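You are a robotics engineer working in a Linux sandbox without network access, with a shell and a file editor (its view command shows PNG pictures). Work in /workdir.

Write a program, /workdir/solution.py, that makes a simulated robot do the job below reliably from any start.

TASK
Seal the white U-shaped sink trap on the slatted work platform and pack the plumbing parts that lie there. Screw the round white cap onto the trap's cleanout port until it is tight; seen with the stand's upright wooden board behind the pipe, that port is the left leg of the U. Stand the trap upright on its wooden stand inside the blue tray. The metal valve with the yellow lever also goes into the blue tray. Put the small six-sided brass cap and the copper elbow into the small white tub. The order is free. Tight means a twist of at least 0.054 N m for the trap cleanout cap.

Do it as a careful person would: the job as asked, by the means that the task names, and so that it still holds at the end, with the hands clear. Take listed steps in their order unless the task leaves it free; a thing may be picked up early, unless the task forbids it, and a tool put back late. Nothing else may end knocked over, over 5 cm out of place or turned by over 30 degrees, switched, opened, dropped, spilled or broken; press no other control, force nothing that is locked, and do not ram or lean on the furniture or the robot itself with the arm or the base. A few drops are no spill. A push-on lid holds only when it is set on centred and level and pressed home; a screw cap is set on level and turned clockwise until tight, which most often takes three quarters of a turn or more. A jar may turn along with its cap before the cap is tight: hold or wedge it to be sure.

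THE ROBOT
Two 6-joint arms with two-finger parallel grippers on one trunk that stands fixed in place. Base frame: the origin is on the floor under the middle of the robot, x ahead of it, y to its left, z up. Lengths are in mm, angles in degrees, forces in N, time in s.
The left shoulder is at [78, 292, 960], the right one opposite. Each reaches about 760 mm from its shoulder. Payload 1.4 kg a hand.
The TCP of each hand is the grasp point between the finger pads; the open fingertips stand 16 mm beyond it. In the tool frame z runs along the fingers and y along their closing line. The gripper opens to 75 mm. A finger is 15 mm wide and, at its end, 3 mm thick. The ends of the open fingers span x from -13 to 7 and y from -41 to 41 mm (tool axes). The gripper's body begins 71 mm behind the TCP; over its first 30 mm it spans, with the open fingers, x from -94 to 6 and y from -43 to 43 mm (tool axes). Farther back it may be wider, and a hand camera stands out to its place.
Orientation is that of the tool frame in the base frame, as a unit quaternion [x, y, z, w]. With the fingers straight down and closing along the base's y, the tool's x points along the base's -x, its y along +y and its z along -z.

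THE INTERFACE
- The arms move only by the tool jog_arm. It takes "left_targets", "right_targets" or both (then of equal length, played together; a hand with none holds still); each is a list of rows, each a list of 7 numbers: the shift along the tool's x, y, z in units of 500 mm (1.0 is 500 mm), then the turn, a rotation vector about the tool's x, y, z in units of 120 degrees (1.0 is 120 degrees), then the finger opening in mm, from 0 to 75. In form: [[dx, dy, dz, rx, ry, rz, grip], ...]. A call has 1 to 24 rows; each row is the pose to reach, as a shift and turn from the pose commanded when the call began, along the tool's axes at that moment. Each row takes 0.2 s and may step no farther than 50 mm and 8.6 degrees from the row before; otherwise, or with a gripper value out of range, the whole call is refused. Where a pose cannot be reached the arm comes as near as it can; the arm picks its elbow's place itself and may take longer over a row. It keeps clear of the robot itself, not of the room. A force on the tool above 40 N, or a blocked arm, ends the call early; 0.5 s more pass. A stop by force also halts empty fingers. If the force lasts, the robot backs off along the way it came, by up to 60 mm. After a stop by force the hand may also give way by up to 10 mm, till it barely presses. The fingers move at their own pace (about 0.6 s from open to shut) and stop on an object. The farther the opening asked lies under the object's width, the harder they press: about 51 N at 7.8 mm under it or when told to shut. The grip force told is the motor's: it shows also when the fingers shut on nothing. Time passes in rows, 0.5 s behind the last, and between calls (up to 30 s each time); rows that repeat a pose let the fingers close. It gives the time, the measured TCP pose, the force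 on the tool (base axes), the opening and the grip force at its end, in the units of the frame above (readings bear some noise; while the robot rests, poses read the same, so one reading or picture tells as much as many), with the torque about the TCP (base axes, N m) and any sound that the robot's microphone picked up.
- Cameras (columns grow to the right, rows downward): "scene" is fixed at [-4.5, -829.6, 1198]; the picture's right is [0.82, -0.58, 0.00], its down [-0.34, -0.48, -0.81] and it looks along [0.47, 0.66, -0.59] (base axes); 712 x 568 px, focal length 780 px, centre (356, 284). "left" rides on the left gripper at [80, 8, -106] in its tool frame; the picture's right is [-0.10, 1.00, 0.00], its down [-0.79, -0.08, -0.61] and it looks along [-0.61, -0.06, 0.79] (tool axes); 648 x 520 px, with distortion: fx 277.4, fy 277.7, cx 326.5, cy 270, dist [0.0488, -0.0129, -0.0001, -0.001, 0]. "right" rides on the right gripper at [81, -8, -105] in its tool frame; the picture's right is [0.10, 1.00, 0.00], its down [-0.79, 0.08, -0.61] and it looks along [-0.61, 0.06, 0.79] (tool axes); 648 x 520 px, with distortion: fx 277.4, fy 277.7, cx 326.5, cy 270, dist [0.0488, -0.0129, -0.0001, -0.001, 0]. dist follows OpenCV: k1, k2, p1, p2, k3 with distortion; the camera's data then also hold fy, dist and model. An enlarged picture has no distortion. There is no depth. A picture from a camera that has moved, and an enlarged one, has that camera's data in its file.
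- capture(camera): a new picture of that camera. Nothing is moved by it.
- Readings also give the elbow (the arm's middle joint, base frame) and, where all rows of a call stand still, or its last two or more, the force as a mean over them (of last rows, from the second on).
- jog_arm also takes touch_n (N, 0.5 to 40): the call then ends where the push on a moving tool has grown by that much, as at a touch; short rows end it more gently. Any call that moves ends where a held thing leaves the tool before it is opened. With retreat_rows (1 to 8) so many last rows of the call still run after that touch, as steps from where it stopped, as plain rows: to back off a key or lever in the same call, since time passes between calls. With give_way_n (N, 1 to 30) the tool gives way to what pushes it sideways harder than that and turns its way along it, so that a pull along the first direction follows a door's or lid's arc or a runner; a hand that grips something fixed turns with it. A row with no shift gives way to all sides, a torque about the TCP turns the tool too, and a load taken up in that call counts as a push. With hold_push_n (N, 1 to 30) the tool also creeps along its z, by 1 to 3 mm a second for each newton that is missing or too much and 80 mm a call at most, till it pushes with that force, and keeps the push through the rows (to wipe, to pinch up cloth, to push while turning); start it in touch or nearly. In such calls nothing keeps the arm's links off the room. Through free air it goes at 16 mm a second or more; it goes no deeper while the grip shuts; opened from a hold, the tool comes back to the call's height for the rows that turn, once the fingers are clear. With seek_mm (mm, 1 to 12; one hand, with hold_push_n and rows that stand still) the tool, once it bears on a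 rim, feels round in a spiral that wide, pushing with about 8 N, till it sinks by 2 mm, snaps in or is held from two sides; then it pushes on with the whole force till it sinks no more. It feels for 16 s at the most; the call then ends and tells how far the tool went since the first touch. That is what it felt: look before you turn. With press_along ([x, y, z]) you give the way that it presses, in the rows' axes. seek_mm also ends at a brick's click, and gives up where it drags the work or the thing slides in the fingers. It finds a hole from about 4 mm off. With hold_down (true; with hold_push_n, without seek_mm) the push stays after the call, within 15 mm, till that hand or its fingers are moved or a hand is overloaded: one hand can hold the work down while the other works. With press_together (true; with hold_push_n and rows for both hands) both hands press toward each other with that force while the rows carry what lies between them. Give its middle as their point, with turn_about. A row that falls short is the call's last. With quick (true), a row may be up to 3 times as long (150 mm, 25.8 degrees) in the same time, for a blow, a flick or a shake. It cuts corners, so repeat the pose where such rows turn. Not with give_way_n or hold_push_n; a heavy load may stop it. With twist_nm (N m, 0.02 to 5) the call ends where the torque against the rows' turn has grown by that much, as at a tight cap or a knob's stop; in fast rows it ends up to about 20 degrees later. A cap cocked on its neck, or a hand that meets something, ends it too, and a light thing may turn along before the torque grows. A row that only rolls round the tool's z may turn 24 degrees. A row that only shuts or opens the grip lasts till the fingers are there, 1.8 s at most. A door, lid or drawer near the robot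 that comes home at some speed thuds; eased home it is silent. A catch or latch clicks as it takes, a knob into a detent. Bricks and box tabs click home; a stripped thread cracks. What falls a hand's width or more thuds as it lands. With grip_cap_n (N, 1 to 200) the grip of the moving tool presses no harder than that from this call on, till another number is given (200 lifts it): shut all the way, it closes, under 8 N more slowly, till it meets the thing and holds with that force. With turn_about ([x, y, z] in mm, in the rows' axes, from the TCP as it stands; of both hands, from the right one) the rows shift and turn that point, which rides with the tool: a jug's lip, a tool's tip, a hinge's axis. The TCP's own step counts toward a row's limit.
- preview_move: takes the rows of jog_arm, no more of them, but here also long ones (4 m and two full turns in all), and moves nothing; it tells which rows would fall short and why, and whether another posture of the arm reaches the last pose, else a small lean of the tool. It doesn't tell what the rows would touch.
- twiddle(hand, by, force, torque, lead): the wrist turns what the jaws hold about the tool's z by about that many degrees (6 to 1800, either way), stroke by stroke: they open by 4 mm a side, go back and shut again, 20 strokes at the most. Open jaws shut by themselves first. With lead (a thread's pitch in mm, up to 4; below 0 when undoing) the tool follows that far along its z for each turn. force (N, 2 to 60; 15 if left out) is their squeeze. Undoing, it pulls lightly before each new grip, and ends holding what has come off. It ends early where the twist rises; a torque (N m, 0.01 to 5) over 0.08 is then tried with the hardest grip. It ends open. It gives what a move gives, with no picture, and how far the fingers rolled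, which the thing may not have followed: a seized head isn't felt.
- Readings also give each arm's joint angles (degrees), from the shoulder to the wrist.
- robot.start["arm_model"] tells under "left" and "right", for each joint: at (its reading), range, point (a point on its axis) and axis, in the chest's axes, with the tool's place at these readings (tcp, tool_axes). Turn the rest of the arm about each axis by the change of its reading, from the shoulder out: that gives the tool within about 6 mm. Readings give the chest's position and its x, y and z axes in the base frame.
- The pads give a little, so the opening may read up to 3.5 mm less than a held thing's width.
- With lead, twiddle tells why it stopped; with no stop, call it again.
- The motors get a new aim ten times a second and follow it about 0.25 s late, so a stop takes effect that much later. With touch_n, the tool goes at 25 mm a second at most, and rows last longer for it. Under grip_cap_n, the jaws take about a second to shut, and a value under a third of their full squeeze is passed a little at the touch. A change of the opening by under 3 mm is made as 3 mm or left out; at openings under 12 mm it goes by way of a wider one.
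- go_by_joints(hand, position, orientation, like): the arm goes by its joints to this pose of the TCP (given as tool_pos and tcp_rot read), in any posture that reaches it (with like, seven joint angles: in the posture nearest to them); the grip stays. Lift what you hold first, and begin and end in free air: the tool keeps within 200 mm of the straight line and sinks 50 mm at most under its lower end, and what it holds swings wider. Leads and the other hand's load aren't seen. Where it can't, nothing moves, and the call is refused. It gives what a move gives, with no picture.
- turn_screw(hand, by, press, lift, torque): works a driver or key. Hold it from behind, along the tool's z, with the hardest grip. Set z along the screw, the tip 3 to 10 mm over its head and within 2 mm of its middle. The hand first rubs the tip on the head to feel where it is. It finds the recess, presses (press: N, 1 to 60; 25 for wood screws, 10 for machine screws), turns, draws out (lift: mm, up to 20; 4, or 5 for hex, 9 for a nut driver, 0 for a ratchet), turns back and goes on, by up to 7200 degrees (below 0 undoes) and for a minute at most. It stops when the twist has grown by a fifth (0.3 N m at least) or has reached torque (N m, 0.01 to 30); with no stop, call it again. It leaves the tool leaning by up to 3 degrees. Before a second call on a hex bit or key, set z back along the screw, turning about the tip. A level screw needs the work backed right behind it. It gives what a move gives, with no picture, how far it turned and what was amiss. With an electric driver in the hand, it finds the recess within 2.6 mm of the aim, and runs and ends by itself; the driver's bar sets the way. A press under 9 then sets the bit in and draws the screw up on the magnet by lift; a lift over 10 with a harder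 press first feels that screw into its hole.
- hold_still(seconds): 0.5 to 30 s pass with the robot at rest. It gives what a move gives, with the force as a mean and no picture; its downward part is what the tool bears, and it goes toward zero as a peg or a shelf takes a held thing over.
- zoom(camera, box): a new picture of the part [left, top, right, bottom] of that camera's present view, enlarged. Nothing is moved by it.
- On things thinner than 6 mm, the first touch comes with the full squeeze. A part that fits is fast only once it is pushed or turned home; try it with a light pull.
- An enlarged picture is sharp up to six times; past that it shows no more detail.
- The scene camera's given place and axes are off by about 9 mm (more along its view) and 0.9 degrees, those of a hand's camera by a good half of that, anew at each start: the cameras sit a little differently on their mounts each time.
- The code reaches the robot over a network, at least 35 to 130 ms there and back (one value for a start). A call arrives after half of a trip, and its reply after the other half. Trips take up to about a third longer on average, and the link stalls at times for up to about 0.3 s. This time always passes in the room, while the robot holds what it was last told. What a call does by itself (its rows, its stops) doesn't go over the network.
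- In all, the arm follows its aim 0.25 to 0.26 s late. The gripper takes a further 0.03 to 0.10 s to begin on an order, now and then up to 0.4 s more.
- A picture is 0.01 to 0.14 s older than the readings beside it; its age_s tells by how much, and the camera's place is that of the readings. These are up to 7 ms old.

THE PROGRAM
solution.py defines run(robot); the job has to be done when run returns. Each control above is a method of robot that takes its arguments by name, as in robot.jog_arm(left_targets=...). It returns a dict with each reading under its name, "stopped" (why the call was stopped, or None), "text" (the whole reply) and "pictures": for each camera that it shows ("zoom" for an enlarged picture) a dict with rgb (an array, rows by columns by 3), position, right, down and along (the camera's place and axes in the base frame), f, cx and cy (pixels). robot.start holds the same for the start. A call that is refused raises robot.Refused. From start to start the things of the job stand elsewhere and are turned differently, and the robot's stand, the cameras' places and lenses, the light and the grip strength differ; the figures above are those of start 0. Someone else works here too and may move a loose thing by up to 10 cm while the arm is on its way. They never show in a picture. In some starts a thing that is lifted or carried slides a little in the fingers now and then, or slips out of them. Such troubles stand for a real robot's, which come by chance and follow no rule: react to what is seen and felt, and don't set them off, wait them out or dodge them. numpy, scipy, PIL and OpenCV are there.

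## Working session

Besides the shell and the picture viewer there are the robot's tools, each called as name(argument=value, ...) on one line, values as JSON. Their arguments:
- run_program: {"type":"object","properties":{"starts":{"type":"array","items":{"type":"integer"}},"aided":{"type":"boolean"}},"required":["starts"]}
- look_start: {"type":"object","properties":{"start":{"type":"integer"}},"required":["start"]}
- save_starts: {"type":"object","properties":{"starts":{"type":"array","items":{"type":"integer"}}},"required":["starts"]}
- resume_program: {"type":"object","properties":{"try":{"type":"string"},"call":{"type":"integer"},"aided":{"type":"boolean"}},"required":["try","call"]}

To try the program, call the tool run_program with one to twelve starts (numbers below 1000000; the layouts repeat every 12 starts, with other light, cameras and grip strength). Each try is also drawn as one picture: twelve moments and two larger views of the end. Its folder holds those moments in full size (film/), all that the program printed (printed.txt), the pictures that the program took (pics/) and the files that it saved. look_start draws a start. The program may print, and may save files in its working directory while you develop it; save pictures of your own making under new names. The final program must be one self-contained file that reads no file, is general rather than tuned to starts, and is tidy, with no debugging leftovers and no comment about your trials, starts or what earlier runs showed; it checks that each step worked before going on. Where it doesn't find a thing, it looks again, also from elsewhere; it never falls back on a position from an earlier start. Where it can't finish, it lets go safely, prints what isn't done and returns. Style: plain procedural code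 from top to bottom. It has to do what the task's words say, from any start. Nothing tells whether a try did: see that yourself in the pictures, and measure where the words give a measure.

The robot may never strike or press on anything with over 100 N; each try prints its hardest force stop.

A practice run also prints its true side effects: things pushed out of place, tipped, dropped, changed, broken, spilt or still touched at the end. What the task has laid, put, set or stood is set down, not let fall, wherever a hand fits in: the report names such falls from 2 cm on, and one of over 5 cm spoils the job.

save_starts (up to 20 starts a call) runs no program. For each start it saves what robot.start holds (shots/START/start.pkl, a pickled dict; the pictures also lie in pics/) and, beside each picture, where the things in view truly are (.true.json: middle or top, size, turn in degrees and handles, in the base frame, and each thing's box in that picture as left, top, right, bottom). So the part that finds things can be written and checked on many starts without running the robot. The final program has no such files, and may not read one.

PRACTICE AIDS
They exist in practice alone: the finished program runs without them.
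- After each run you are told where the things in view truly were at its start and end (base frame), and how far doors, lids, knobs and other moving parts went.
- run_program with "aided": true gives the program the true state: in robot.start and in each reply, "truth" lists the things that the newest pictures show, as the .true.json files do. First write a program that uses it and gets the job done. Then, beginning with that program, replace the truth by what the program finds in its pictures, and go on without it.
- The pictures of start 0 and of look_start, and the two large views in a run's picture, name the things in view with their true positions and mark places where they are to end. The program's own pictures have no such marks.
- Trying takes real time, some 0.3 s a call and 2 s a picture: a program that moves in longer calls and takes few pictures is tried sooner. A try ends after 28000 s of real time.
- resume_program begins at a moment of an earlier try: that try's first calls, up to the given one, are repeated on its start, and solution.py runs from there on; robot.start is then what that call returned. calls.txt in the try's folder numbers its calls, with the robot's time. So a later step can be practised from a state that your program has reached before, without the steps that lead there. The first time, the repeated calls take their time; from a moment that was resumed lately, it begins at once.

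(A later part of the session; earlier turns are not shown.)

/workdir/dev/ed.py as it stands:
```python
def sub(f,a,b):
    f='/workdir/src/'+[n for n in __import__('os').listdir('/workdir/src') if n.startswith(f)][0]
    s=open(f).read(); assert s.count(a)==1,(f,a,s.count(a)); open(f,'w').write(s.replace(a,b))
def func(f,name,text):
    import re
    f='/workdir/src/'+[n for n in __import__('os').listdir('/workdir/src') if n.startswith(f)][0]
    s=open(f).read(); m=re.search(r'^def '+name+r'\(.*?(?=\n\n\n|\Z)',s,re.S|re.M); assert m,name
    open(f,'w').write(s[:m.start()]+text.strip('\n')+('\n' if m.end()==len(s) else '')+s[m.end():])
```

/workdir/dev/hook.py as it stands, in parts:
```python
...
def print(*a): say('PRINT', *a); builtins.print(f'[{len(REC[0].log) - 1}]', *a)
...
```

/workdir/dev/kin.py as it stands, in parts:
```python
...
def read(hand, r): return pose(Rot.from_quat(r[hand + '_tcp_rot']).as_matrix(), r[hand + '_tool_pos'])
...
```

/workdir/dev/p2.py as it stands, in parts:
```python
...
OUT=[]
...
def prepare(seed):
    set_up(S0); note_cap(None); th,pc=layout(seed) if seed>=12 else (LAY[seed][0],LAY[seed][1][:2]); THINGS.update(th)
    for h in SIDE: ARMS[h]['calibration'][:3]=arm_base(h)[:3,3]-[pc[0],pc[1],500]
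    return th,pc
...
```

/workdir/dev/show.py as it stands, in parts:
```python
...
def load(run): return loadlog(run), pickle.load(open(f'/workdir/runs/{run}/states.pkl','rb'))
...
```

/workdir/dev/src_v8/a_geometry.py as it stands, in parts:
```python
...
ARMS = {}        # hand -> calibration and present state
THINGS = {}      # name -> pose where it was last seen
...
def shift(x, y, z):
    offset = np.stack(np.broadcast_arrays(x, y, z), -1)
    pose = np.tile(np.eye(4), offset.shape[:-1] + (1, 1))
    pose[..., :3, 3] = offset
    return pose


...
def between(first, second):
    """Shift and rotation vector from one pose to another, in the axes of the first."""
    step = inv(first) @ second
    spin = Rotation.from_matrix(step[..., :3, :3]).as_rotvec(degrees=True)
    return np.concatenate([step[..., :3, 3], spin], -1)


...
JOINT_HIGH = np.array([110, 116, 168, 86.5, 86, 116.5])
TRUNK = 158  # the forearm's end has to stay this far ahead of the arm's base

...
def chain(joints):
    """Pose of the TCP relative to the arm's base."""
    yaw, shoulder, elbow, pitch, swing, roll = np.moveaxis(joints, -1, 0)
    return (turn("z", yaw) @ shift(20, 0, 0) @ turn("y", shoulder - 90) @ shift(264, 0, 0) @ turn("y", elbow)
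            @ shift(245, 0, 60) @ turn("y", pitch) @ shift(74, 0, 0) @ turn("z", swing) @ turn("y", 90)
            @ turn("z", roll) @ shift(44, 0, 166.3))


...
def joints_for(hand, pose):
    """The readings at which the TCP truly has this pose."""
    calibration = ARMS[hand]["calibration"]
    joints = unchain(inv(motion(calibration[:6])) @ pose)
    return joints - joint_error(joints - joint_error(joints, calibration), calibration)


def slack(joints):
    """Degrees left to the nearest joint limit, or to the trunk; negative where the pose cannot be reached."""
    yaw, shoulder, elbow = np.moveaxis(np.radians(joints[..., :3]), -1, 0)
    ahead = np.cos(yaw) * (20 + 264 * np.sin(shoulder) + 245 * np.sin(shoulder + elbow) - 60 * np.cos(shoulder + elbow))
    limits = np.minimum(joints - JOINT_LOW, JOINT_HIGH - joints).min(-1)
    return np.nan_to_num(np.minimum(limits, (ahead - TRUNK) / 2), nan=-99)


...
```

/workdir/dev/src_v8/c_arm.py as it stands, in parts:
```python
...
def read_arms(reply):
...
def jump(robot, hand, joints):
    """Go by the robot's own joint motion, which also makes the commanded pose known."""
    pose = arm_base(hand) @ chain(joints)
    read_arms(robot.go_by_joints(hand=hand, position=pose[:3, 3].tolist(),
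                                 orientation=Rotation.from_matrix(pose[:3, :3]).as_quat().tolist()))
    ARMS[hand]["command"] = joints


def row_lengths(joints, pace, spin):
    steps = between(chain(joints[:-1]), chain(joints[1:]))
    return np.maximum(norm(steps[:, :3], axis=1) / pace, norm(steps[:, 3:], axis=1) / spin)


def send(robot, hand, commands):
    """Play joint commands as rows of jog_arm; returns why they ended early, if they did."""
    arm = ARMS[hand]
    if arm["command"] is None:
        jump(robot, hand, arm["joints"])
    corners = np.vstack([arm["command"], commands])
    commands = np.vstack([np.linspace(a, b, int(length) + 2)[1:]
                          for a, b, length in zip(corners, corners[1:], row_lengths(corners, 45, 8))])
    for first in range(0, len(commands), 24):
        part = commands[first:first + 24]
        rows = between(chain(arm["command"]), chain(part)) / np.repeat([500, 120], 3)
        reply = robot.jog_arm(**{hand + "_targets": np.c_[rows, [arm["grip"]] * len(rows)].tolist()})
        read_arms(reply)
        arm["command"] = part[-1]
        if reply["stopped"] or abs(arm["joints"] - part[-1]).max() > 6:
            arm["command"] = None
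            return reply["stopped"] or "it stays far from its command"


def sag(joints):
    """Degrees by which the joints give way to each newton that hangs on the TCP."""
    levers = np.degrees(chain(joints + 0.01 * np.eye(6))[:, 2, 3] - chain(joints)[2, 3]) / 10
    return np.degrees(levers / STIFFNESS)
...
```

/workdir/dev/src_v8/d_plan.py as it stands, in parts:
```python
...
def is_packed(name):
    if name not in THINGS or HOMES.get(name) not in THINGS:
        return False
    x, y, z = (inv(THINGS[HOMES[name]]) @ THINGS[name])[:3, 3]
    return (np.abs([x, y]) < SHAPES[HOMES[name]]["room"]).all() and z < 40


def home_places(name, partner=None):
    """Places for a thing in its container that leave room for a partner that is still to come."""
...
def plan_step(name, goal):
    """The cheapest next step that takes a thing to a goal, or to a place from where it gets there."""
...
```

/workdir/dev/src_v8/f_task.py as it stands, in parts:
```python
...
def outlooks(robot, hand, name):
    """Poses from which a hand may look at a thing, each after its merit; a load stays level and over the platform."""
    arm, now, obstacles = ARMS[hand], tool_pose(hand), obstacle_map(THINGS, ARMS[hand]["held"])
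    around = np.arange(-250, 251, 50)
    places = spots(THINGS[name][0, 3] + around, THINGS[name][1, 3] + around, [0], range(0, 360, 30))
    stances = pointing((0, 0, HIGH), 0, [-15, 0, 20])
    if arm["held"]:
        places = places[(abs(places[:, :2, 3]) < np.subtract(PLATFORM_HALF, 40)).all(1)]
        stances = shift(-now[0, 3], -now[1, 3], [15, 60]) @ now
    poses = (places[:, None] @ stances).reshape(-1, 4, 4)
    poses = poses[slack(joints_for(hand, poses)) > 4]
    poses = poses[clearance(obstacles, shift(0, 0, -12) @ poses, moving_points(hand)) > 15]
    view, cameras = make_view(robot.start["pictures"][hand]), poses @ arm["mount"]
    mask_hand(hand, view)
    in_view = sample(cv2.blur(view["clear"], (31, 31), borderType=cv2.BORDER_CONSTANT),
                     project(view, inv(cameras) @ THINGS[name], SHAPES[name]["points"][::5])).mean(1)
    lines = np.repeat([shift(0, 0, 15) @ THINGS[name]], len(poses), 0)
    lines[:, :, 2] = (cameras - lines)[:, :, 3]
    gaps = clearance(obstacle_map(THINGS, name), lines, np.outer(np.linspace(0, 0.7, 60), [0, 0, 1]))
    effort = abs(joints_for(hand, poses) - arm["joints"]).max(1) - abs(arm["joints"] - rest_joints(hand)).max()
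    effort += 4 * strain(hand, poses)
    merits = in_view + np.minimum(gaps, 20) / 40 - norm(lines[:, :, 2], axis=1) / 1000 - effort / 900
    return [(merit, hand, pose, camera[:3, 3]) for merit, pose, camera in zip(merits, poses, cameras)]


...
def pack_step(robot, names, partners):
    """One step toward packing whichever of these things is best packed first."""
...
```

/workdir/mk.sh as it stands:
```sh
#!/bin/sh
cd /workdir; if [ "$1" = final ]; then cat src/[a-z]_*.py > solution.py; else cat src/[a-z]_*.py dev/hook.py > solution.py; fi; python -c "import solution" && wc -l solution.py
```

```bash
cd /workdir && cat > /tmp/m7.py <<'E'
import sys; args=sys.argv[1:]; 
exec(open('/workdir/dev/p2.py').read().split("if __name__")[0])
for dx in map(int,args):
    th,pc=prepare(7); OUT.clear(); small='elbow','brass cap'
    THINGS['tub']=shift(dx,0,0)@THINGS['tub']
    try: any(pack_step(None,small,small) for _ in range(6))
    except Trouble: pass
    print(dx,*OUT,'| alone',[round(float(plan_step(n,home_places(n))['cost'])) if np.isfinite(plan_step(n,home_places(n))['cost']) else 'inf' for n in small if not is_packed(n)],flush=True)
E
(python /tmp/m7.py 0 10 20 30 > /tmp/a1 2>&1 &) ; python /tmp/m7.py 5 15 25 40; sleep 5; cat /tmp/a1; python - <<'E'
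import glob,pickle,numpy as np
np.set_printoptions(precision=1,suppress=True,linewidth=200)
for d in sorted(glob.glob('/workdir/runs/0[34]*_start*/states.pkl')):
    s=int(d.split('start')[1].split('/')[0])
    if s%12==7:
        st=pickle.load(open(d,'rb')); k=[k for k in st if k>=22][0]; A,T=st[k][:2]
        if 'tub' in T: print(s,(T['tub'][:3,3]-A['left']['calibration'][:3]),A['left']['calibration'][3:12])
E
grep -h -m2 "TAKE" runs/0[34]*_start{79,91,67,43,31}/notes.txt 2>/dev/null | cut -c1-90
```

```text
5 elbow:l274t40f8 brass:l143t27f16 | alone []
15 elbow:l303t40f8 brass:l169t27f16 | alone []
25 elbow:l316t45f16 brass:l207t34f16 | alone []
40 elbow:l382t0> elbow:l320t45f16 brass:l180t50f16 | alone []
0 elbow:l268t34f16 brass:l142t27f16 | alone []
10 elbow:l284t40f8 brass:l152t27f16 | alone []
20 elbow:l307t45f16 brass:l205t34f16 | alone []
30 elbow:l337t45f16 brass:l214t34f16 | alone []
79 [ 572.2   10.  -458.9] [ 0.2 -0.8 -0.3 -0.   0.   0.3  0.1  1.6  2.6]
79 [ 567.4   16.9 -460.1] [-0.4 -2.2 -0.7 -0.   1.6  0.3 -0.3  2.   2.1]
[24 55s] TAKE elbow left w 25 tilt 34 cost 277 -> tub
[49 113s] TAKE brass cap left w 26 tilt 20 cost 213 -> tub
[23 54s] TAKE elbow left w 25 tilt 40 cost 279 -> tub
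[43 100s] TAKE brass cap left w 26 tilt 27 cost 153 -> tubTraceback (most recent call last):
  File "<stdin>", line 6, in <module>
IndexError: list index out of range
```

```bash
cd /workdir && python - <<'E'
exec(open('dev/ed.py').read())
func('c','send','''
def send(robot, hand, commands):
    """Play joint commands as rows of jog_arm; returns why they ended early, if they did."""
    arm, fell_short = ARMS[hand], False
    if arm["command"] is None:
        jump(robot, hand, arm["joints"])
    corners = np.vstack([arm["command"], commands])
    commands = np.vstack([np.linspace(a, b, int(length) + 2)[1:]
                          for a, b, length in zip(corners, corners[1:], row_lengths(corners, 45, 8))])
    for first in range(0, len(commands), 24):
        part = commands[first:first + 24]
        rows = between(chain(arm["command"]), chain(part)) / np.repeat([500, 120], 3)
        reply = robot.jog_arm(**{hand + "_targets": np.c_[rows, [arm["grip"]] * len(rows)].tolist()})
        read_arms(reply)
        arm["command"] = part[-1]
        fell_short |= "out of reach" in reply["text"]
        if reply["stopped"] or abs(arm["joints"] - part[-1]).max() > 6:
            arm["command"] = None
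            return reply["stopped"] or "it stays far from its command"
    if fell_short:
        arm["command"] = None
''')
sub('f','''    poses = poses[slack(joints_for(hand, poses)) > 4]
''','''    poses = poses[slack(joints_for(hand, poses)) > 4]
    poses = poses[(poses @ arm["mount"])[:, 0, 3] > arm["calibration"][0] + TRUNK]
''')
sub('a','''TRUNK = 158  # the forearm's end has to stay this far ahead of the arm's base''','''TRUNK = 158  # the forearm's end and a raised camera have to stay this far ahead of the arm's base''')
E
./mk.sh
```

```text
1738 solution.py
```

run_program(starts=[124,127], aided=true)

```text
start 124: the program ran to its end; ended at 501 s after 234 calls; force stops 0; side effects: none; picture: runs/050_start124/film.png
truly, at the start (base frame, mm): sink trap middle [499.0, -101.0, 565.0], turned -102.0 degrees; parts tray top [425.0, -307.0, 503.0], turned 3.0 degrees; brass test cap middle [508.0, 75.0, 510.0], turned 35.0 degrees; small white tub middle [556.0, 376.0, 525.0], turned -149.0 degrees; copper elbow middle [443.0, 380.0, 512.0], turned 140.0 degrees; ball valve middle [639.0, 58.0, 522.0], turned 179.0 degrees; parts tray middle [425.0, -307.0, 530.0], turned 3.0 degrees; trap cleanout cap middle [420.0, 30.0, 509.0], turned 0.0 degrees; work platform middle [503.0, -51.0, 460.0], turned 90.0 degrees; ball valve lever middle [624.0, 58.0, 548.0], turned to -0.0 degrees (shut 90.0, open 0.0)
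truly, at the end (base frame, mm): sink trap middle [390.0, -312.0, 569.0], turned 3.0 degrees; parts tray top [425.0, -307.0, 503.0], turned 3.0 degrees; brass test cap middle [576.0, 390.0, 514.0], turned 92.0 degrees; small white tub middle [556.0, 376.0, 525.0], turned -150.0 degrees; copper elbow middle [539.0, 364.0, 516.0], turned 31.0 degrees; ball valve middle [500.0, -308.0, 526.0], turned -101.0 degrees; parts tray middle [425.0, -307.0, 530.0], turned 3.0 degrees; trap cleanout cap middle [383.0, -312.0, 643.0], turned -177.0 degrees; ball valve lever middle [497.0, -323.0, 552.0], turned to 0.0 degrees (shut 90.0, open 0.0)
truly, parts that move: ball valve lever turns from 90 (shut) to 0 (open) degrees: -0 at the start, -0 to -0 on the way, 0 at the end; work platform far legs turns from 0 (shut) to 104 (open) degrees: -0 at the start, -0 to -0 on the way, -0 at the end; slim return base door turns from 0 (shut) to 105 (open) degrees: 0 at the start, 0 to 0 on the way, 0 at the end; inner pantry tall left door turns from 0 (shut) to 95 (open) degrees: 0 at the start, 0 to 0 on the way, 0 at the end; inner pantry tall right door turns from 0 (shut) to 95 (open) degrees: 0 at the start, 0 to 0 on the way, 0 at the end
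[234] All done.
turned 539 tight True real 911 cpu 87

start 127: the program ran to its end; ended at 621 s after 271 calls; force stops 0; side effects: none; picture: runs/050_start127/film.png
truly, at the start (base frame, mm): sink trap middle [463.0, -151.0, 565.0], turned -106.0 degrees; parts tray top [644.0, -340.0, 503.0], turned 179.0 degrees; brass test cap middle [511.0, 80.0, 510.0], turned 71.0 degrees; small white tub middle [631.0, 307.0, 525.0], turned 31.0 degrees; copper elbow middle [485.0, 183.0, 512.0], turned 54.0 degrees; ball valve middle [663.0, 61.0, 522.0], turned -121.0 degrees; parts tray middle [644.0, -340.0, 530.0], turned 179.0 degrees; trap cleanout cap middle [470.0, -20.0, 509.0], turned 0.0 degrees; ball valve lever middle [655.0, 48.0, 548.0], turned to 0.0 degrees (shut 90.0, open 0.0); work platform middle [553.0, -101.0, 460.0], turned 90.0 degrees
truly, at the end (base frame, mm): sink trap middle [664.0, -346.0, 569.0], turned -179.0 degrees; parts tray top [643.0, -339.0, 503.0], turned 179.0 degrees; brass test cap middle [603.0, 301.0, 514.0], turned 92.0 degrees; small white tub middle [630.0, 307.0, 525.0], turned 30.0 degrees; copper elbow middle [646.0, 310.0, 516.0], turned 119.0 degrees; ball valve middle [564.0, -310.0, 526.0], turned -132.0 degrees; parts tray middle [643.0, -339.0, 530.0], turned 179.0 degrees; ball valve lever middle [554.0, -321.0, 552.0], turned to 0.0 degrees (shut 90.0, open 0.0)
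truly, parts that move: ball valve lever turns from 90 (shut) to 0 (open) degrees: 0 at the start, 0 to 0 on the way, 0 at the end; work platform far legs turns from 0 (shut) to 104 (open) degrees: -0 at the start, -0 to -0 on the way, -0 at the end; inner pantry tall left door turns from 0 (shut) to 95 (open) degrees: 0 at the start, 0 to 0 on the way, 0 at the end; inner pantry tall right door turns from 0 (shut) to 95 (open) degrees: 0 at the start, 0 to 0 on the way, 0 at the end; outer pantry tall left door turns from 0 (shut) to 95 (open) degrees: 0 at the start, 0 to 0 on the way, 0 at the end
[103] Trouble: the valve is not where it was
[136] Trouble: the white cap is not where it was
[271] All done.
turned 540 tight True real 965 cpu 113
```

```bash
cd /workdir && d=$(ls -d runs/*_start127 | tail -1); echo $d; head -16 $d/notes.txt | cut -c1-230; grep -h -E "PRINT|EXTRA" $(ls -d runs/*_start124 | tail -1)/notes.txt $d/notes.txt | cut -c1-150
```

```text
runs/050_start127
[6 7s] look r (-95,-287,247;164)   | tray=1.10(93,-222,-0;-0) trap=1.03(-90,-35,0;-106) tub=0.88(168,-497,0;153) white?=0.75(-72,-2,0;-1)
[8 14s] look r (-89,-98,252;-169)   | tray=1.00 trap=1.01 white=0.99(-83,97,0;-2) elbow=0.88(-67,302,0;-29) brass=0.94(-42,199,0;5)
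[15 26s] look l (-78,335,249;175)   | white?=0.81(-85,55,-0;-3) valve?=0.60(85,136,0;-81) elbow=1.22(-68,252,0;-35) brass=1.07(-43,149,0;10)
[17 30s] look l (-125,160,252;149)   | trap=1.01(-90,-82,0;-105) white?=0.81(-87,59,0;36) valve=1.23(108,132,-0;-116) elbow=0.94 brass=1.06
[20 42s] look r (-140,-131,200;150)  trap | tray=1.13 trap=0.97(-89,-35,0;-106) white=0.77
[22 48s] look r (-82,-396,198;90)  tub | tub?=0.57(160,-477,-0;146)
[24 51s] look r (-84,-497,198;120)  tub | tub?=0.60(163,-571,0;158)
[26 56s] look r (-31,-397,201;60)  tub | tray=0.83 tub?=0.70(241,-402,0;177)
[29 65s] look r (-105,-40,198;-160)   | tray=1.04 trap=1.02 tub=1.01(78,427,-0;31) white=1.00 valve?=0.73(-20,180,-0;-24) elbow?=0.85(-67,303,0;-30) brass=0.96(-42,198,-0;10)
[31 69s] look r (-41,81,202;-150)  valve | white=1.06 valve=1.07(110,179,-1;-119) elbow=0.88(-67,301,0;-30) brass=1.07
[33 73s] look r (-118,202,199;-150)  elbow | tub=0.98 white=1.06 valve=1.04 elbow=0.98(-68,300,0;-33) brass=1.04
[33 73s] TAKE elbow left w 25 tilt 34 cost 268 -> tub
[39 96s] look l (-82,321,75;148)  elbow | trap?=0.56 tub=0.92(81,378,-1;32) valve=0.90(106,134,-1;-125) elbow=0.88(-68,254,-0;-40) brass=1.09(-44,154,0;8)
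[41 99s] look l (-77,276,75;140)  elbow | trap?=0.57 tub=1.05 valve=0.88 elbow=1.15(-69,254,0;-35) brass=1.13
[44 106s] held 23.6 [1. 0. 0.]
[48 114s] look l (71,379,103;-150)  tub | tub=0.87(78,384,1;28)
[234 501s] PRINT All done.
[103 258s] PRINT Trouble: the valve is not where it was
[136 345s] PRINT Trouble: the white cap is not where it was
[271 621s] PRINT All done.
```

```bash
cd /workdir; ls; cat mk.sh; wc -l src/*; cat src/e_look.py
```

```text
dev
m.png
m0.png
m1.png
m2.png
mk.sh
mleft0.png
mleft1.png
mright0.png
mright1.png
pics
runs
shots
solution.py
src
start0
#!/bin/sh
cd /workdir; if [ "$1" = final ]; then cat src/[a-z]_*.py > solution.py; else cat src/[a-z]_*.py dev/hook.py > solution.py; fi; python -c "import solution" && wc -l solution.py
  321 src/a_geometry.py
  349 src/b_vision.py
  130 src/c_arm.py
  260 src/d_plan.py
  165 src/e_look.py
  455 src/f_task.py
 1680 total


# ---------------------------------------------------------------- looking

TYPICAL_SCORE = {"tray": 0.83, "trap": 0.85, "tub": 0.92, "white cap": 0.9, "valve": 0.55, "elbow": 0.52,
                 "brass cap": 0.8}
LOOKALIKES = {"tub": ["trap"], "white cap": ["trap", "tub"], "brass cap": ["valve"]}
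LIKELY, SURE = 0.6, 0.85  # how good a match has to be in a thing's last place, and in a new one
PLATFORM_AREA = (-170, 170), (-540, 540)
LYING = [8, 8, 0.8, 0.6, 0.6, 8]  # how freely a thing's pose is fitted while it lies on the platform


def mask_hand(hand, view):
    """Mark the parts of a view that the gripper and its load hide."""
    arm = ARMS[hand]
    paint(view["clear"], view, inv(arm["mount"]), gripper_parts(arm["opening"]), 0, 3)
    view["unladen"] = view["clear"].copy()
    if arm["held"]:
        paint(view["clear"], view, inv(arm["mount"]) @ arm["hold"], corners_of(arm["held"]), 0, 3)


def follow_slide(hand, view):
    """Correct where the held thing sits, if the picture shows that it has slid in the fingers."""
    arm, tool = ARMS[hand], tool_pose(hand)
    expected = tool @ arm["hold"]
    fits = [fit_thing(dict(view, clear=view["unladen"]), arm["held"], shift(0, 0, -slide) @ expected,
                      [4, 0.5, 4, 0.5, 3, 0.5], (4, 3, 2, 1), tool) for slide in range(0, 25, 6)]
    pose, score, _ = max(fits, key=lambda fit: fit[1])
    if score > LIKELY * TYPICAL_SCORE[arm["held"]] and norm(between(expected, pose)) > 6:
        arm["hold"] = inv(tool) @ pose


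def look(robot, hand):
    """A new picture of a hand's camera, matched to the platform."""
    view = make_view(robot.capture(camera=hand)["pictures"][hand])
    if not ARMS[hand]["aligned"]:
        calibrate_mount(hand, view)
    mask_hand(hand, view)
    align(hand, view)
    add_colours(hand, view)
    add_edge_maps(view)
    if ARMS[hand]["held"]:
        follow_slide(hand, view)
    return view


def view_for(view, name):
    """The view without the parts in which other things hide this one or could be taken for it."""
    clear = view["clear"].copy()
    local = {other: inv(view["camera"]) @ pose for other, pose in THINGS.items()}
    for other in THINGS.keys() - {name}:
        alike, around = other in LOOKALIKES.get(name, []), other == HOMES.get(name) and is_packed(name)
        within = name == HOMES.get(other) and is_packed(other)
        if alike or around or within or name in local and norm(local[other][:3, 3]) < norm(local[name][:3, 3]):
            free = np.ones_like(clear)
            paint(free, view, local[other], corners_of(other), 0, 1)
            if around:
                paint(free, view, local[other], corners_of(other)[1:], 1)
            clear *= free
    return dict(view, clear=clear)


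def stays(name, pose):
    """Whether a pose is about the one in which the thing was last seen."""
    if name not in THINGS:
        return False
    repeat, step = SHAPES[name]["repeat"], inv(THINGS[name]) @ pose
    return norm(step[:2, 3]) < 15 and abs((yaw_of(step) + repeat / 2) % repeat - repeat / 2) < 35


def locate(view, name, thorough, hints=()):
    """Best pose of a thing in the picture and how sure it is (about 1); sought near its last place, if it has one."""
    view = view_for(view, name)

    def fit(pose, reaches=(4, 3, 2, 1.5)):
        pose, score, share = fit_thing(view, name, pose, LYING, reaches)
        return score / TYPICAL_SCORE[name] * ramp(share, 0.1, 0.45), share, pose

    fits, area = [], PLATFORM_AREA
    if name in THINGS:
        fits, area = [fit(THINGS[name])], THINGS[name][:2, 3:] + [-130, 130]
    if thorough or not fits or fits[0][0] < SURE and fits[0][1] > 0.45:
        fits += [fit(pose) for pose in [*hints, *candidates(view, name, 5, area)]]
        fits += [fit(upright(pose, pose[2, 3] if pose[2, 3] > 2 else 0), (7, 5, 3, 2, 1.5))
                 for quality, _, pose in sorted(fits, key=lambda fit: -fit[0])[:2] if 0.25 < quality < 1]
    quality, _, pose = max(fits, key=lambda fit: fit[0] + 0.3 * min(fit[1], 0.8) + 0.15 * stays(name, fit[2]),
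                           default=(0, 0, None))
    return pose, quality


def choose_posture(view, name):
    """Give a thing the shape and the grasps of the posture that the picture shows."""
    present, matches = (SHAPES[name], GRASPS[name]), []
    for posture in POSTURES[name]:
        SHAPES[name], GRASPS[name] = posture
        pose, quality = locate(view, name, True)
        matches.append((min(quality, 1.1) + 0.1 * (posture[0] is present[0]), posture, pose))
    quality, posture, pose = max(matches, key=lambda match: match[0])
    SHAPES[name], GRASPS[name] = posture if quality > SURE else present
    if SHAPES[name] is not present[0]:
        note(name, pose)


def glimpse(view, name):
    """A rough pose for a thing that lies askew in its container, if enough of its colour shows in there."""
    opening, camera = np.zeros_like(view["clear"]), view["camera"]
    paint(opening, view, inv(camera) @ THINGS[HOMES[name]], corners_of(HOMES[name])[1:], 1)
    rows, columns = np.nonzero(opening * view["clear"] * view["colours"][SHAPES[name]["colour"]] > 0.6)
    if len(rows) * ((inv(camera) @ THINGS[name])[2, 3] / view["focal"][0]) ** 2 > 200:
        ray = camera[:3, :3] @ np.r_[(np.median([columns, rows], axis=1) - view["centre"]) / view["focal"], 1]
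        return shift(*(camera[:3, 3] - ray * (camera[2, 3] - 20) / ray[2])) @ turn("z", yaw_of(THINGS[name]))


def note(name, pose):
    """Record a thing's pose; what lies in it goes with it."""
    if name in THINGS:
        repeat = SHAPES[name]["repeat"]
        pose = pose @ turn("z", -repeat * round(yaw_of(inv(THINGS[name]) @ pose) / repeat))
        for content in [content for content, home in HOMES.items() if home == name and is_packed(content)]:
            THINGS[content] = pose @ inv(THINGS[name]) @ THINGS[content]
    THINGS[name] = pose
    if name in HOMES or name == "white cap":
        THINGS[name] = upright(pose, FLOOR if is_packed(name) else 0)


def tie(hand, view, fits):
    """The slats tell nothing about y: there the arm is calibrated by the things that have stayed in place."""
    arm = ARMS[hand]
    offsets = [(pose - THINGS[name])[:2, 3] for name, (pose, quality) in fits.items()
               if name in THINGS and quality > 0.65]
    offsets = [y for x, y in offsets if abs(x) < 7 and abs(y) < 30]
    if offsets and view["aligned"]:
        count = len(arm["calibration"])
        probes = arm["calibration"] + np.vstack([np.zeros(count), 1e-3 * np.eye(count)])
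        ys = (true_pose(arm["joints"], probes) @ arm["mount"])[:, 1, 3]
        slopes = (ys[1:] - ys[0]) / 1e-3
        shares = arm["doubt"] @ slopes
        gain = shares / (slopes @ shares + 6 / len(offsets))
        arm["calibration"] = arm["calibration"] - gain * np.median(offsets)
        arm["doubt"] = arm["doubt"] - np.outer(gain, shares)
    correction = tool_pose(hand) @ arm["mount"] @ inv(view["camera"])
    view["camera"] = correction @ view["camera"]
    return {name: (correction @ pose, quality) for name, (pose, quality) in fits.items() if quality > 0}


def observe(robot, hand, sought=None):
    """Take a picture and note the things that it shows; returns their names and the view."""
    view, seen = look(robot, hand), []
    names = [name for name in TYPICAL_SCORE if ARMS[hand]["aligned"] and name != ARMS[hand]["held"]
             and (name != "white cap" or SCREWING["cap"] is None)]
    names = [name for name in names
             if name == sought or name not in THINGS or norm((THINGS[name] - view["camera"])[:3, 3]) < 520]
    for name in sorted(UPSET.intersection(names, POSTURES)):
        choose_posture(view, name)
    fits = {name: locate(view, name, name == sought) for name in names}
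    for name, (pose, quality) in tie(hand, view, fits).items():
        if quality > SURE and not stays(name, pose):
            CHECKED.discard(name)
            pose, quality = locate(view, name, True, [pose])  # anew, apart from the larger things just noted
        if quality > (LIKELY if stays(name, pose) else SURE):
            if stays(name, pose):
                CHECKED.add(name)
            note(name, pose)
            seen.append(name)
    return seen, view
```

```bash
cd /workdir; cat src/f_task.py
```

```text
# ---------------------------------------------------------------- handling

WEIGHTS = {"trap": 3.5, "valve": 2.5}
HIGH = 200  # height of the TCP at which the empty hand clears everything


def within_limits(joints):
    return np.clip(joints, JOINT_LOW, JOINT_HIGH)


def rest_joints(hand):
    return np.array([30 * SIDE[hand], 10, 130, 40, 0, 0.0])


def park(robot, hand):
    if abs(ARMS[hand]["joints"] - rest_joints(hand)).max() > 5:
        cross(robot, hand, true_pose(rest_joints(hand), ARMS[hand]["calibration"]))


def moving_points(hand):
    """Points on the hand and under what it holds, in the tool's axes."""
    arm = ARMS[hand]
    points = hand_points(round(arm["opening"]))
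    if arm["held"]:
        points = np.vstack([points, apply(arm["hold"], footprint(arm["held"]) - [0, 0, FLOOR + 2])])
    return points


def cross(robot, hand, pose):
    """Rise, cross over and come down to a pose; a load goes no higher than the things on the way demand."""
    arm, now = ARMS[hand], tool_pose(hand)
    obstacles, points = obstacle_map(THINGS, arm["held"]), moving_points(hand)
    lowest = min(now[2, 3], pose[2, 3]) if arm["held"] or norm(between(now, pose)[:3]) < 80 else HIGH
    for level in np.arange(lowest, 340, 15):
        up, down = (within_limits(joints_for(hand, straight(end, shift(0, 0, max(level - end[2, 3], 0)) @ end)))
                    for end in (now, pose))
        way = np.linspace(up[-1], down[-1], 40)
        poses = shift(0, 0, -12) @ true_pose(way, arm["calibration"])
        if np.isfinite(way).all() and clearance(obstacles, poses, points).min() > 15:
            for path in (up, way, np.vstack([down[::-1], within_limits(joints_for(hand, pose))])):
                if abs(path[-1] - arm["joints"]).max() > 2:
                    follow(robot, hand, path)
            return
    raise Trouble(f"the {hand} arm finds no free way")


def travel(robot, hand, pose):
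    for other in SIDE.keys() - {hand}:
        park(robot, other)
    cross(robot, hand, pose)


def viewpoint(hand, point):
    """A pose from which the hand's camera looks down on a point."""
    base = ARMS[hand]["calibration"][:2]
    x, y = point - base
    return (shift(*base, HIGH) @ turn("z", np.degrees(np.arctan2(y, x)))
            @ pointing((np.clip(np.hypot(x, y) - 60, 230, 420), 0, 0), 0))


def outlooks(robot, hand, name):
    """Poses from which a hand may look at a thing, each after its merit; a load stays level and over the platform."""
    arm, now, obstacles = ARMS[hand], tool_pose(hand), obstacle_map(THINGS, ARMS[hand]["held"])
    around = np.arange(-250, 251, 50)
    places = spots(THINGS[name][0, 3] + around, THINGS[name][1, 3] + around, [0], range(0, 360, 30))
    stances = pointing((0, 0, HIGH), 0, [-15, 0, 20])
    if arm["held"]:
        places = places[(abs(places[:, :2, 3]) < np.subtract(PLATFORM_HALF, 40)).all(1)]
        stances = shift(-now[0, 3], -now[1, 3], [15, 60]) @ now
    poses = (places[:, None] @ stances).reshape(-1, 4, 4)
    poses = poses[slack(joints_for(hand, poses)) > 4]
    poses = poses[(poses @ arm["mount"])[:, 0, 3] > arm["calibration"][0] + TRUNK]
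    poses = poses[clearance(obstacles, shift(0, 0, -12) @ poses, moving_points(hand)) > 15]
    view, cameras = make_view(robot.start["pictures"][hand]), poses @ arm["mount"]
    mask_hand(hand, view)
    in_view = sample(cv2.blur(view["clear"], (31, 31), borderType=cv2.BORDER_CONSTANT),
                     project(view, inv(cameras) @ THINGS[name], SHAPES[name]["points"][::5])).mean(1)
    lines = np.repeat([shift(0, 0, 15) @ THINGS[name]], len(poses), 0)
    lines[:, :, 2] = (cameras - lines)[:, :, 3]
    gaps = clearance(obstacle_map(THINGS, name), lines, np.outer(np.linspace(0, 0.7, 60), [0, 0, 1]))
    effort = abs(joints_for(hand, poses) - arm["joints"]).max(1) - abs(arm["joints"] - rest_joints(hand)).max()
    effort += 4 * strain(hand, poses)
    merits = in_view + np.minimum(gaps, 20) / 40 - norm(lines[:, :, 2], axis=1) / 1000 - effort / 900
    return [(merit, hand, pose, camera[:3, 3]) for merit, pose, camera in zip(merits, poses, cameras)]


def look_at(robot, name):
    """Whether a thing shows near its last place from one of three sides; a laden hand does the looking itself."""
    hands = [hand for hand, arm in ARMS.items() if arm["held"]] or SIDE
    options, rough = [option for hand in hands for option in outlooks(robot, hand, name)], None
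    for _ in range(3):
        if options:
            _, hand, pose, eye = max(options, key=lambda option: option[0])
            travel(robot, hand, pose)
            seen, view = observe(robot, hand, name)
            if name in seen:
                return True
            if name != "trap" and is_packed(name) and rough is None:
                rough = glimpse(view, name)
            options = [option for option in options if norm(option[3] - eye) > 110]
    if rough is not None:
        note(name, rough)
        CHECKED.add(name)
    return rough is not None


def first_look(robot, hand):
    """Find the platform with an arm's camera."""
    set_grip(robot, hand, 75)
    for x, y, tilt in ((410, 250, 8), (380, 300, 0), (430, 330, 12), (350, 220, 5)):
        jump(robot, hand, unchain(inv(arm_base(hand)) @ pointing((x, y * SIDE[hand], 860), 0, tilt)))
        if look(robot, hand)["aligned"]:
            return
    raise Trouble(f"the {hand} camera does not find the platform")


def search(robot, name):
    """Look over the whole platform till a thing is found; till then its last place stays an obstacle."""
    for x, y in zip(*grid((0, 110, -110), (0, 200, -200, 380, -380))):
        hand = min(SIDE, key=lambda hand: norm([x, y] - ARMS[hand]["calibration"][:2]))
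        travel(robot, hand, viewpoint(hand, np.array([x, y])))
        last = THINGS.pop(name, None)
        if name in observe(robot, hand)[0]:
            return
        if last is not None:
            THINGS[name] = last
    raise Trouble(f"the {name} is not found")


def check(robot, *names):
    """Make sure of the places of things that have not been seen since they were last handled."""
    for name in names:
        if name not in CHECKED and not (name in THINGS and look_at(robot, name)):
            search(robot, name)


def single_grasp(pose, width):
    return dict(poses=pose[None], widths=np.array([width]))


def take(robot, step):
    """Come down on a thing, looking again on the way, and shut the fingers on it."""
    name, hand, grasp, width = (step[key] for key in ("name", "hand", "grasp", "width"))
    arm, shape = ARMS[hand], SHAPES[name]

    def cost():
        obstacles = obstacle_map(THINGS, name)
        return grasp_costs(hand, obstacles, THINGS[name][None], single_grasp(grasp, width), OPEN_TO_TAKE).item()

    set_grip(robot, hand, width + OPEN_TO_TAKE)
    bearable = max(cost() + 60, 120)
    for _ in range(3):
        expected = THINGS[name] @ grasp
        travel(robot, hand, shift(0, 0, 55) @ expected)
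        if name not in observe(robot, hand, name)[0]:
            raise Trouble(f"the {name} is not where it was")
        if cost() >= bearable or SHAPES[name] is not shape:
            raise Trouble(f"the {name} has to be taken another way")
        if norm(between(expected, THINGS[name] @ grasp)) < 15:
            break
    move(robot, hand, shift(0, 0, 35) @ THINGS[name] @ grasp, 15)
    move(robot, hand, THINGS[name] @ grasp, 8)
    miss = between(THINGS[name] @ grasp, tool_pose(hand))
    if norm(miss[:3]) > 7:
        raise Trouble(f"the hand does not get down to the {name}")
    UPSET.add(name)
    set_grip(robot, hand, 0)
    if not -5 < arm["opening"] - width < 4:
        raise Trouble(f"the fingers have not got hold of the {name}")
    arm.update(held=name, hold=inv(step["held_as"] @ shift(miss[0], 0, miss[2])), load=WEIGHTS.get(name, 0))


def let_go(robot, hand):
    """Open the fingers a little and lift the hand off what it held."""
    arm = ARMS[hand]
    if arm["load"]:
        arm["load"] = 0
        follow(robot, hand, [arm["joints"]])
    set_grip(robot, hand, arm["opening"] + OPEN_TO_LEAVE + 1)
    CHECKED.difference_update([arm["held"], HOMES.get(arm["held"])])
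    arm["held"] = None
    now = tool_pose(hand)
    follow(robot, hand, within_limits(joints_for(hand, straight(now, shift(0, 0, 70) @ now))), 15)


def bring_over(robot, step):
    """Carry the held thing over the best place of its goal, checked in a picture from there; returns the place."""
    name, hand, goal, arm = step["name"], step["hand"], step["goal"], ARMS[step["hand"]]
    anchor, looked, confirmed = goal["anchor"], False, False
    above = shift(0, 0, 70 if anchor in HOMES.values() else 25)
    for _ in range(6):
        places = THINGS.get(anchor, np.eye(4)) @ goal["places"]
        grasp = single_grasp(inv(arm["hold"]), step["width"])
        costs = leaving_costs(hand, name, goal, obstacle_map(THINGS, name), grasp)[:, 0]
        misses = norm(between(tool_pose(hand) @ arm["hold"], above @ places), axis=1)
        best = (costs + np.minimum(misses, 30)).argmin()
        if np.isinf(costs[best]):
            raise Trouble(f"there is no room to put the {name} down as planned")
        if confirmed and misses[best] < 20:
            return places[best]
        travel(robot, hand, above @ places[best] @ inv(arm["hold"]))
        confirmed = anchor in observe(robot, hand, anchor)[0] + [None] or looked
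        looked = not confirmed and look_at(robot, anchor)
        if not confirmed and not looked:
            raise Trouble(f"the {anchor} is not where it was")
    raise Trouble(f"the place for the {name} keeps changing")


def set_down(robot, step):
    """Carry the held thing to its goal and leave it there; where it stops high, that is accepted on a later try."""
    name, hand, goal, arm = step["name"], step["hand"], step["goal"], ARMS[step["hand"]]
    for highest in (0, 0, 0) if name == "trap" and goal["anchor"] else (0, 22, 35):
        place = bring_over(robot, step)
        target = place @ inv(arm["hold"])
        above = shift(0, 0, tool_pose(hand)[2, 3] - target[2, 3]) @ target
        move(robot, hand, shift(0, 0, -8) @ above, 8)
        for height in (14, -1) if goal["anchor"] else (-1,):
            move(robot, hand, shift(0, 0, height) @ target, 8, free=False)
        if (tool_pose(hand) @ arm["hold"])[2, 3] < max(place[2, 3] + 12, highest):
            note(name, tool_pose(hand) @ arm["hold"])
            UPSET.discard(name)
            let_go(robot, hand)
            return
        move(robot, hand, above, 10, free=False)
        if goal["anchor"] is None:
            goal["costs"][norm(goal["places"][:, :2, 3] - place[:2, 3], axis=1) < 80] += 200
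    raise Trouble(f"the {name} does not go down into its place")


def carry_out(robot, step):
    if np.isinf(step["cost"]):
        raise Trouble(f"no arm can take the {step['name']} to its place")
    GRASPS[step["name"]]["costs"][step["choice"]] += 20  # should this fail, other grasps get their turn
    take(robot, step)
    now = tool_pose(step["hand"])
    move(robot, step["hand"], shift(0, 0, 20) @ now, 8, free=False)
    if step["goal"]["anchor"] == "trap":
        seat_cap(robot, step)
        turn_cap(robot, step["hand"])
    else:
        set_down(robot, step)


# ---------------------------------------------------------------- the cleanout cap

THREAD_TOP, THREAD_TURN = 6, 540  # the thread takes the cap this far over the rim and draws it down in this turn
ASTRAY = 7                        # a cap seen this far beside the port is not on its thread
PRESS = 7                         # keeps the trap from turning along till the twist is well over what is asked


def cap_height():
    return PORT_Z + THREAD_TOP * max(1 - SCREWING["turned"] / THREAD_TURN, 0)


def cap_on_trap(hand):
    return inv(THINGS["trap"]) @ tool_pose(hand) @ ARMS[hand]["hold"]


def note_cap(hand):
    """Record that the cap in this hand sits on the trap; with no hand, that the port is open."""
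    cap = hand and shift(PORT_X, 0, cap_height()) @ turn("z", yaw_of(cap_on_trap(hand)))
    SCREWING["cap"], SHAPES["trap"], GRASPS["trap"] = cap, trap_shape(cap), trap_grasps(cap)
    THINGS.pop("white cap", None)
    if hand is None:
        SCREWING.update(turned=0, tight=False)


def measure_hold(robot, hand):
    """Find in a new picture just where the cap sits in the fingers."""
    view, tool, arm = look(robot, hand), tool_pose(hand), ARMS[hand]
    pose, score, _ = fit_thing(dict(view, clear=view["unladen"]), "white cap", tool @ arm["hold"],
                               [2, 0.5, 0.3, 0.2, 0.2, 0.5], (4, 3, 2, 1), tool)
    if score > LIKELY * TYPICAL_SCORE["white cap"]:
        arm["hold"] = inv(tool) @ pose


def cap_offset(robot, hand):
    """Where the held cap's underside is from the port's mouth in a new picture, in the trap's axes."""
    if "trap" not in observe(robot, hand)[0]:
        raise Trouble("the trap is not seen under the cap")
    return cap_on_trap(hand)[:3, 3] - [PORT_X, 0, PORT_Z]


def seat_cap(robot, step):
    """Lower the cap on to the port, steering by the pictures, till the thread holds it up over the rim."""
    hand, arm, drift = step["hand"], ARMS[step["hand"]], np.zeros(3)
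    place = bring_over(robot, step)
    place = upright(inv(THINGS["trap"]) @ place, PORT_Z)
    measure_hold(robot, hand)
    for count in range(14):
        aim = (turn("z", 137 * count) @ shift(count / 4, 0, 0))[:3, 3]  # later tries spiral outward
        heights = (14, 10, -4) if count else (26, 19, 14, 10, -4)
        for height in heights:
            target = THINGS["trap"] @ shift(*(aim + [0, 0, height] - drift)) @ place
            move(robot, hand, target @ inv(arm["hold"]), 3, free=False)
            offset = cap_offset(robot, hand)
            if height in heights[1:-1]:
                drift += (offset - aim) * [0.35, 0.35, 0]
        if offset[2] > THREAD_TOP / 2 and norm(offset[:2]) < ASTRAY:
            note_cap(hand)
            return
    raise Trouble("the cap does not catch the thread")


def stroke_room(hand, pose, margin):
    """How many degrees the arm can turn the cap on from this tool pose, keeping a margin to its limits."""
    able = slack(joints_for(hand, about_port(np.arange(0, 226, 5)) @ pose)) > margin
    return 5 * (np.cumprod(able).sum() - 1)


def turn_cap(robot, hand):
    """Press on the held cap and turn it as far as the arm goes, or till the trap turns along with it."""
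    arm = ARMS[hand]
    yaw = yaw_of(tool_pose(hand) @ arm["hold"])

    def tool_on_port():
        return shift(*port_axis(), cap_height()) @ turn("z", yaw) @ inv(arm["hold"])

    room = stroke_room(hand, about_port(10) @ tool_on_port(), 1) + 10
    arm["load"] = -PRESS
    while room >= 20 and not SCREWING["tight"]:
        angle = min(room, 60 if 10 < SCREWING["turned"] < THREAD_TURN - 90 else 20)
        trap, cap = THINGS["trap"], cap_on_trap(hand)
        path = about_port(np.linspace(0, angle, int(angle / 4) + 1)) @ tool_on_port()
        follow(robot, hand, within_limits(joints_for(hand, path)))
        yaw, room = yaw - angle, room - angle
        astray = norm(cap_offset(robot, hand)[:2]) > ASTRAY and SCREWING["turned"] < 100
        gained, along = yaw_of(inv(cap_on_trap(hand)) @ cap), yaw_of(inv(THINGS["trap"]) @ trap)
        SCREWING["turned"] += gained
        SCREWING["tight"] = along > max(10, 2.5 * gained) and SCREWING["turned"] > THREAD_TURN / 2
        if astray or SCREWING["turned"] > 2 * THREAD_TURN:
            note_cap(None)
            raise Trouble("the cap turns without taking the thread")
    note_cap(hand)
    let_go(robot, hand)


def regrip_cap(robot):
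    """Take the cap on the trap by the flats that allow the longest stroke, and turn it on."""
    grasps = [grasp for grasp in GRASPS["trap"]["poses"] if grasp[2, 2] < -0.999]
    hand, grasp = max(((hand, grasp) for hand in SIDE for grasp in grasps),
                      key=lambda choice: stroke_room(choice[0], THINGS["trap"] @ choice[1], 3))
    take(robot, dict(name="trap", hand=hand, grasp=grasp, held_as=grasp, width=50))
    ARMS[hand].update(held="white cap", hold=ARMS[hand]["hold"] @ SCREWING["cap"])
    turn_cap(robot, hand)


# ---------------------------------------------------------------- the job

def seal_step(robot):
    """One step toward a tight cap: move the trap within reach, put the cap on, or turn it further."""
    check(robot, "trap")
    if SCREWING["tight"]:
        return True
    awkward = screwing_cost(THINGS["trap"][None])[0]
    if awkward > RELAY_COST:
        step = plan_step("trap", working_places())
        if step["cost"] + RELAY_COST < awkward:
            return carry_out(robot, step)
    if SCREWING["cap"] is None:
        check(robot, "white cap")
        carry_out(robot, plan_step("white cap", port_places()))
    else:
        regrip_cap(robot)


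def pack_step(robot, names, partners):
    """One step toward packing whichever of these things is best packed first."""
    check(robot, *names, HOMES[names[0]])
    partners = [name for name in partners if name in THINGS and not is_packed(name)]
    steps = [plan_step(name, home_places(name, *[other for other in partners if other != name]))
             for name in names if not is_packed(name)]
    if not steps:
        return True
    carry_out(robot, min(steps, key=lambda step: step["cost"]))


def recover(robot):
    """Free both hands: a cap on its thread stays there, anything else that is held is set down on the platform."""
    for hand, arm in ARMS.items():
        name = arm["held"]
        if name:
            set_grip(robot, hand, 0)
        if name == "white cap" and SCREWING["cap"] is not None:
            note_cap(hand)
            let_go(robot, hand)
        elif name and arm["opening"] > EMPTY:
            arm["load"] = WEIGHTS.get(name, 0)
            move(robot, hand, shift(0, 0, 25) @ tool_pose(hand), 8, free=False)
            set_down(robot, dict(name=name, hand=hand, width=round(arm["opening"]), goal=platform_places(name)))
        elif name:
            THINGS[name] = upright(tool_pose(hand) @ arm["hold"], 0)
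            arm.update(held=None, load=0)
        if arm["grip"] == 0:
            let_go(robot, hand)
    return True


def attempt(robot, step, *arguments):
    try:
        return step(robot, *arguments)
    except (Trouble, ValueError, robot.Refused) as trouble:
        print("Trouble:", trouble)
        CHECKED.clear()


def work(robot, tries, step, *arguments):
    """Repeat a step till it finds its job done; returns whether it did."""
    return any(attempt(robot, recover) and attempt(robot, step, *arguments) for _ in range(tries))


def survey(robot):
    """Calibrate both arms and find all things."""
    for hand in ("right", "left"):
        if not ARMS[hand]["aligned"]:
            first_look(robot, hand)
            for y in (330, 80):
                cross(robot, hand, viewpoint(hand, np.array([0, y * SIDE[hand]])) @ shift(0, 0, -50))
                observe(robot, hand)
            park(robot, hand)
    check(robot, *TYPICAL_SCORE)
    return True


def withdraw(robot):
    """Clear the hands; what could not be put anywhere else is lowered where it hangs."""
    for hand, arm in ARMS.items():
        if arm["held"]:
            now = tool_pose(hand)
            lowered = shift(0, 0, -(now @ arm["hold"])[2, 3]) @ now
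            attempt(robot, follow, hand, within_limits(joints_for(hand, straight(now, lowered))), 8)
            let_go(robot, hand)
        park(robot, hand)
    return True


def run(robot):
    set_up(robot.start)
    note_cap(None)
    work(robot, 2, survey)
    small = "elbow", "brass cap"
    jobs = {"small parts into the tub": (10, pack_step, small, small),
            "valve into the tray": (7, pack_step, ["valve"], ["trap"]),
            "cap tight on the trap": (16, seal_step),
            "trap into the tray": (7, pack_step, ["trap"], ["valve"])}
    undone = list(jobs)
    for _ in range(2):
        if all(arm["aligned"] for arm in ARMS.values()):
            undone = [job for job, steps in jobs.items() if not work(robot, *steps)]
            CHECKED.clear()
    if not work(robot, 3, withdraw):
        attempt(robot, withdraw)
    print("Not done: " + "; ".join(undone) if undone else "All done.")
```

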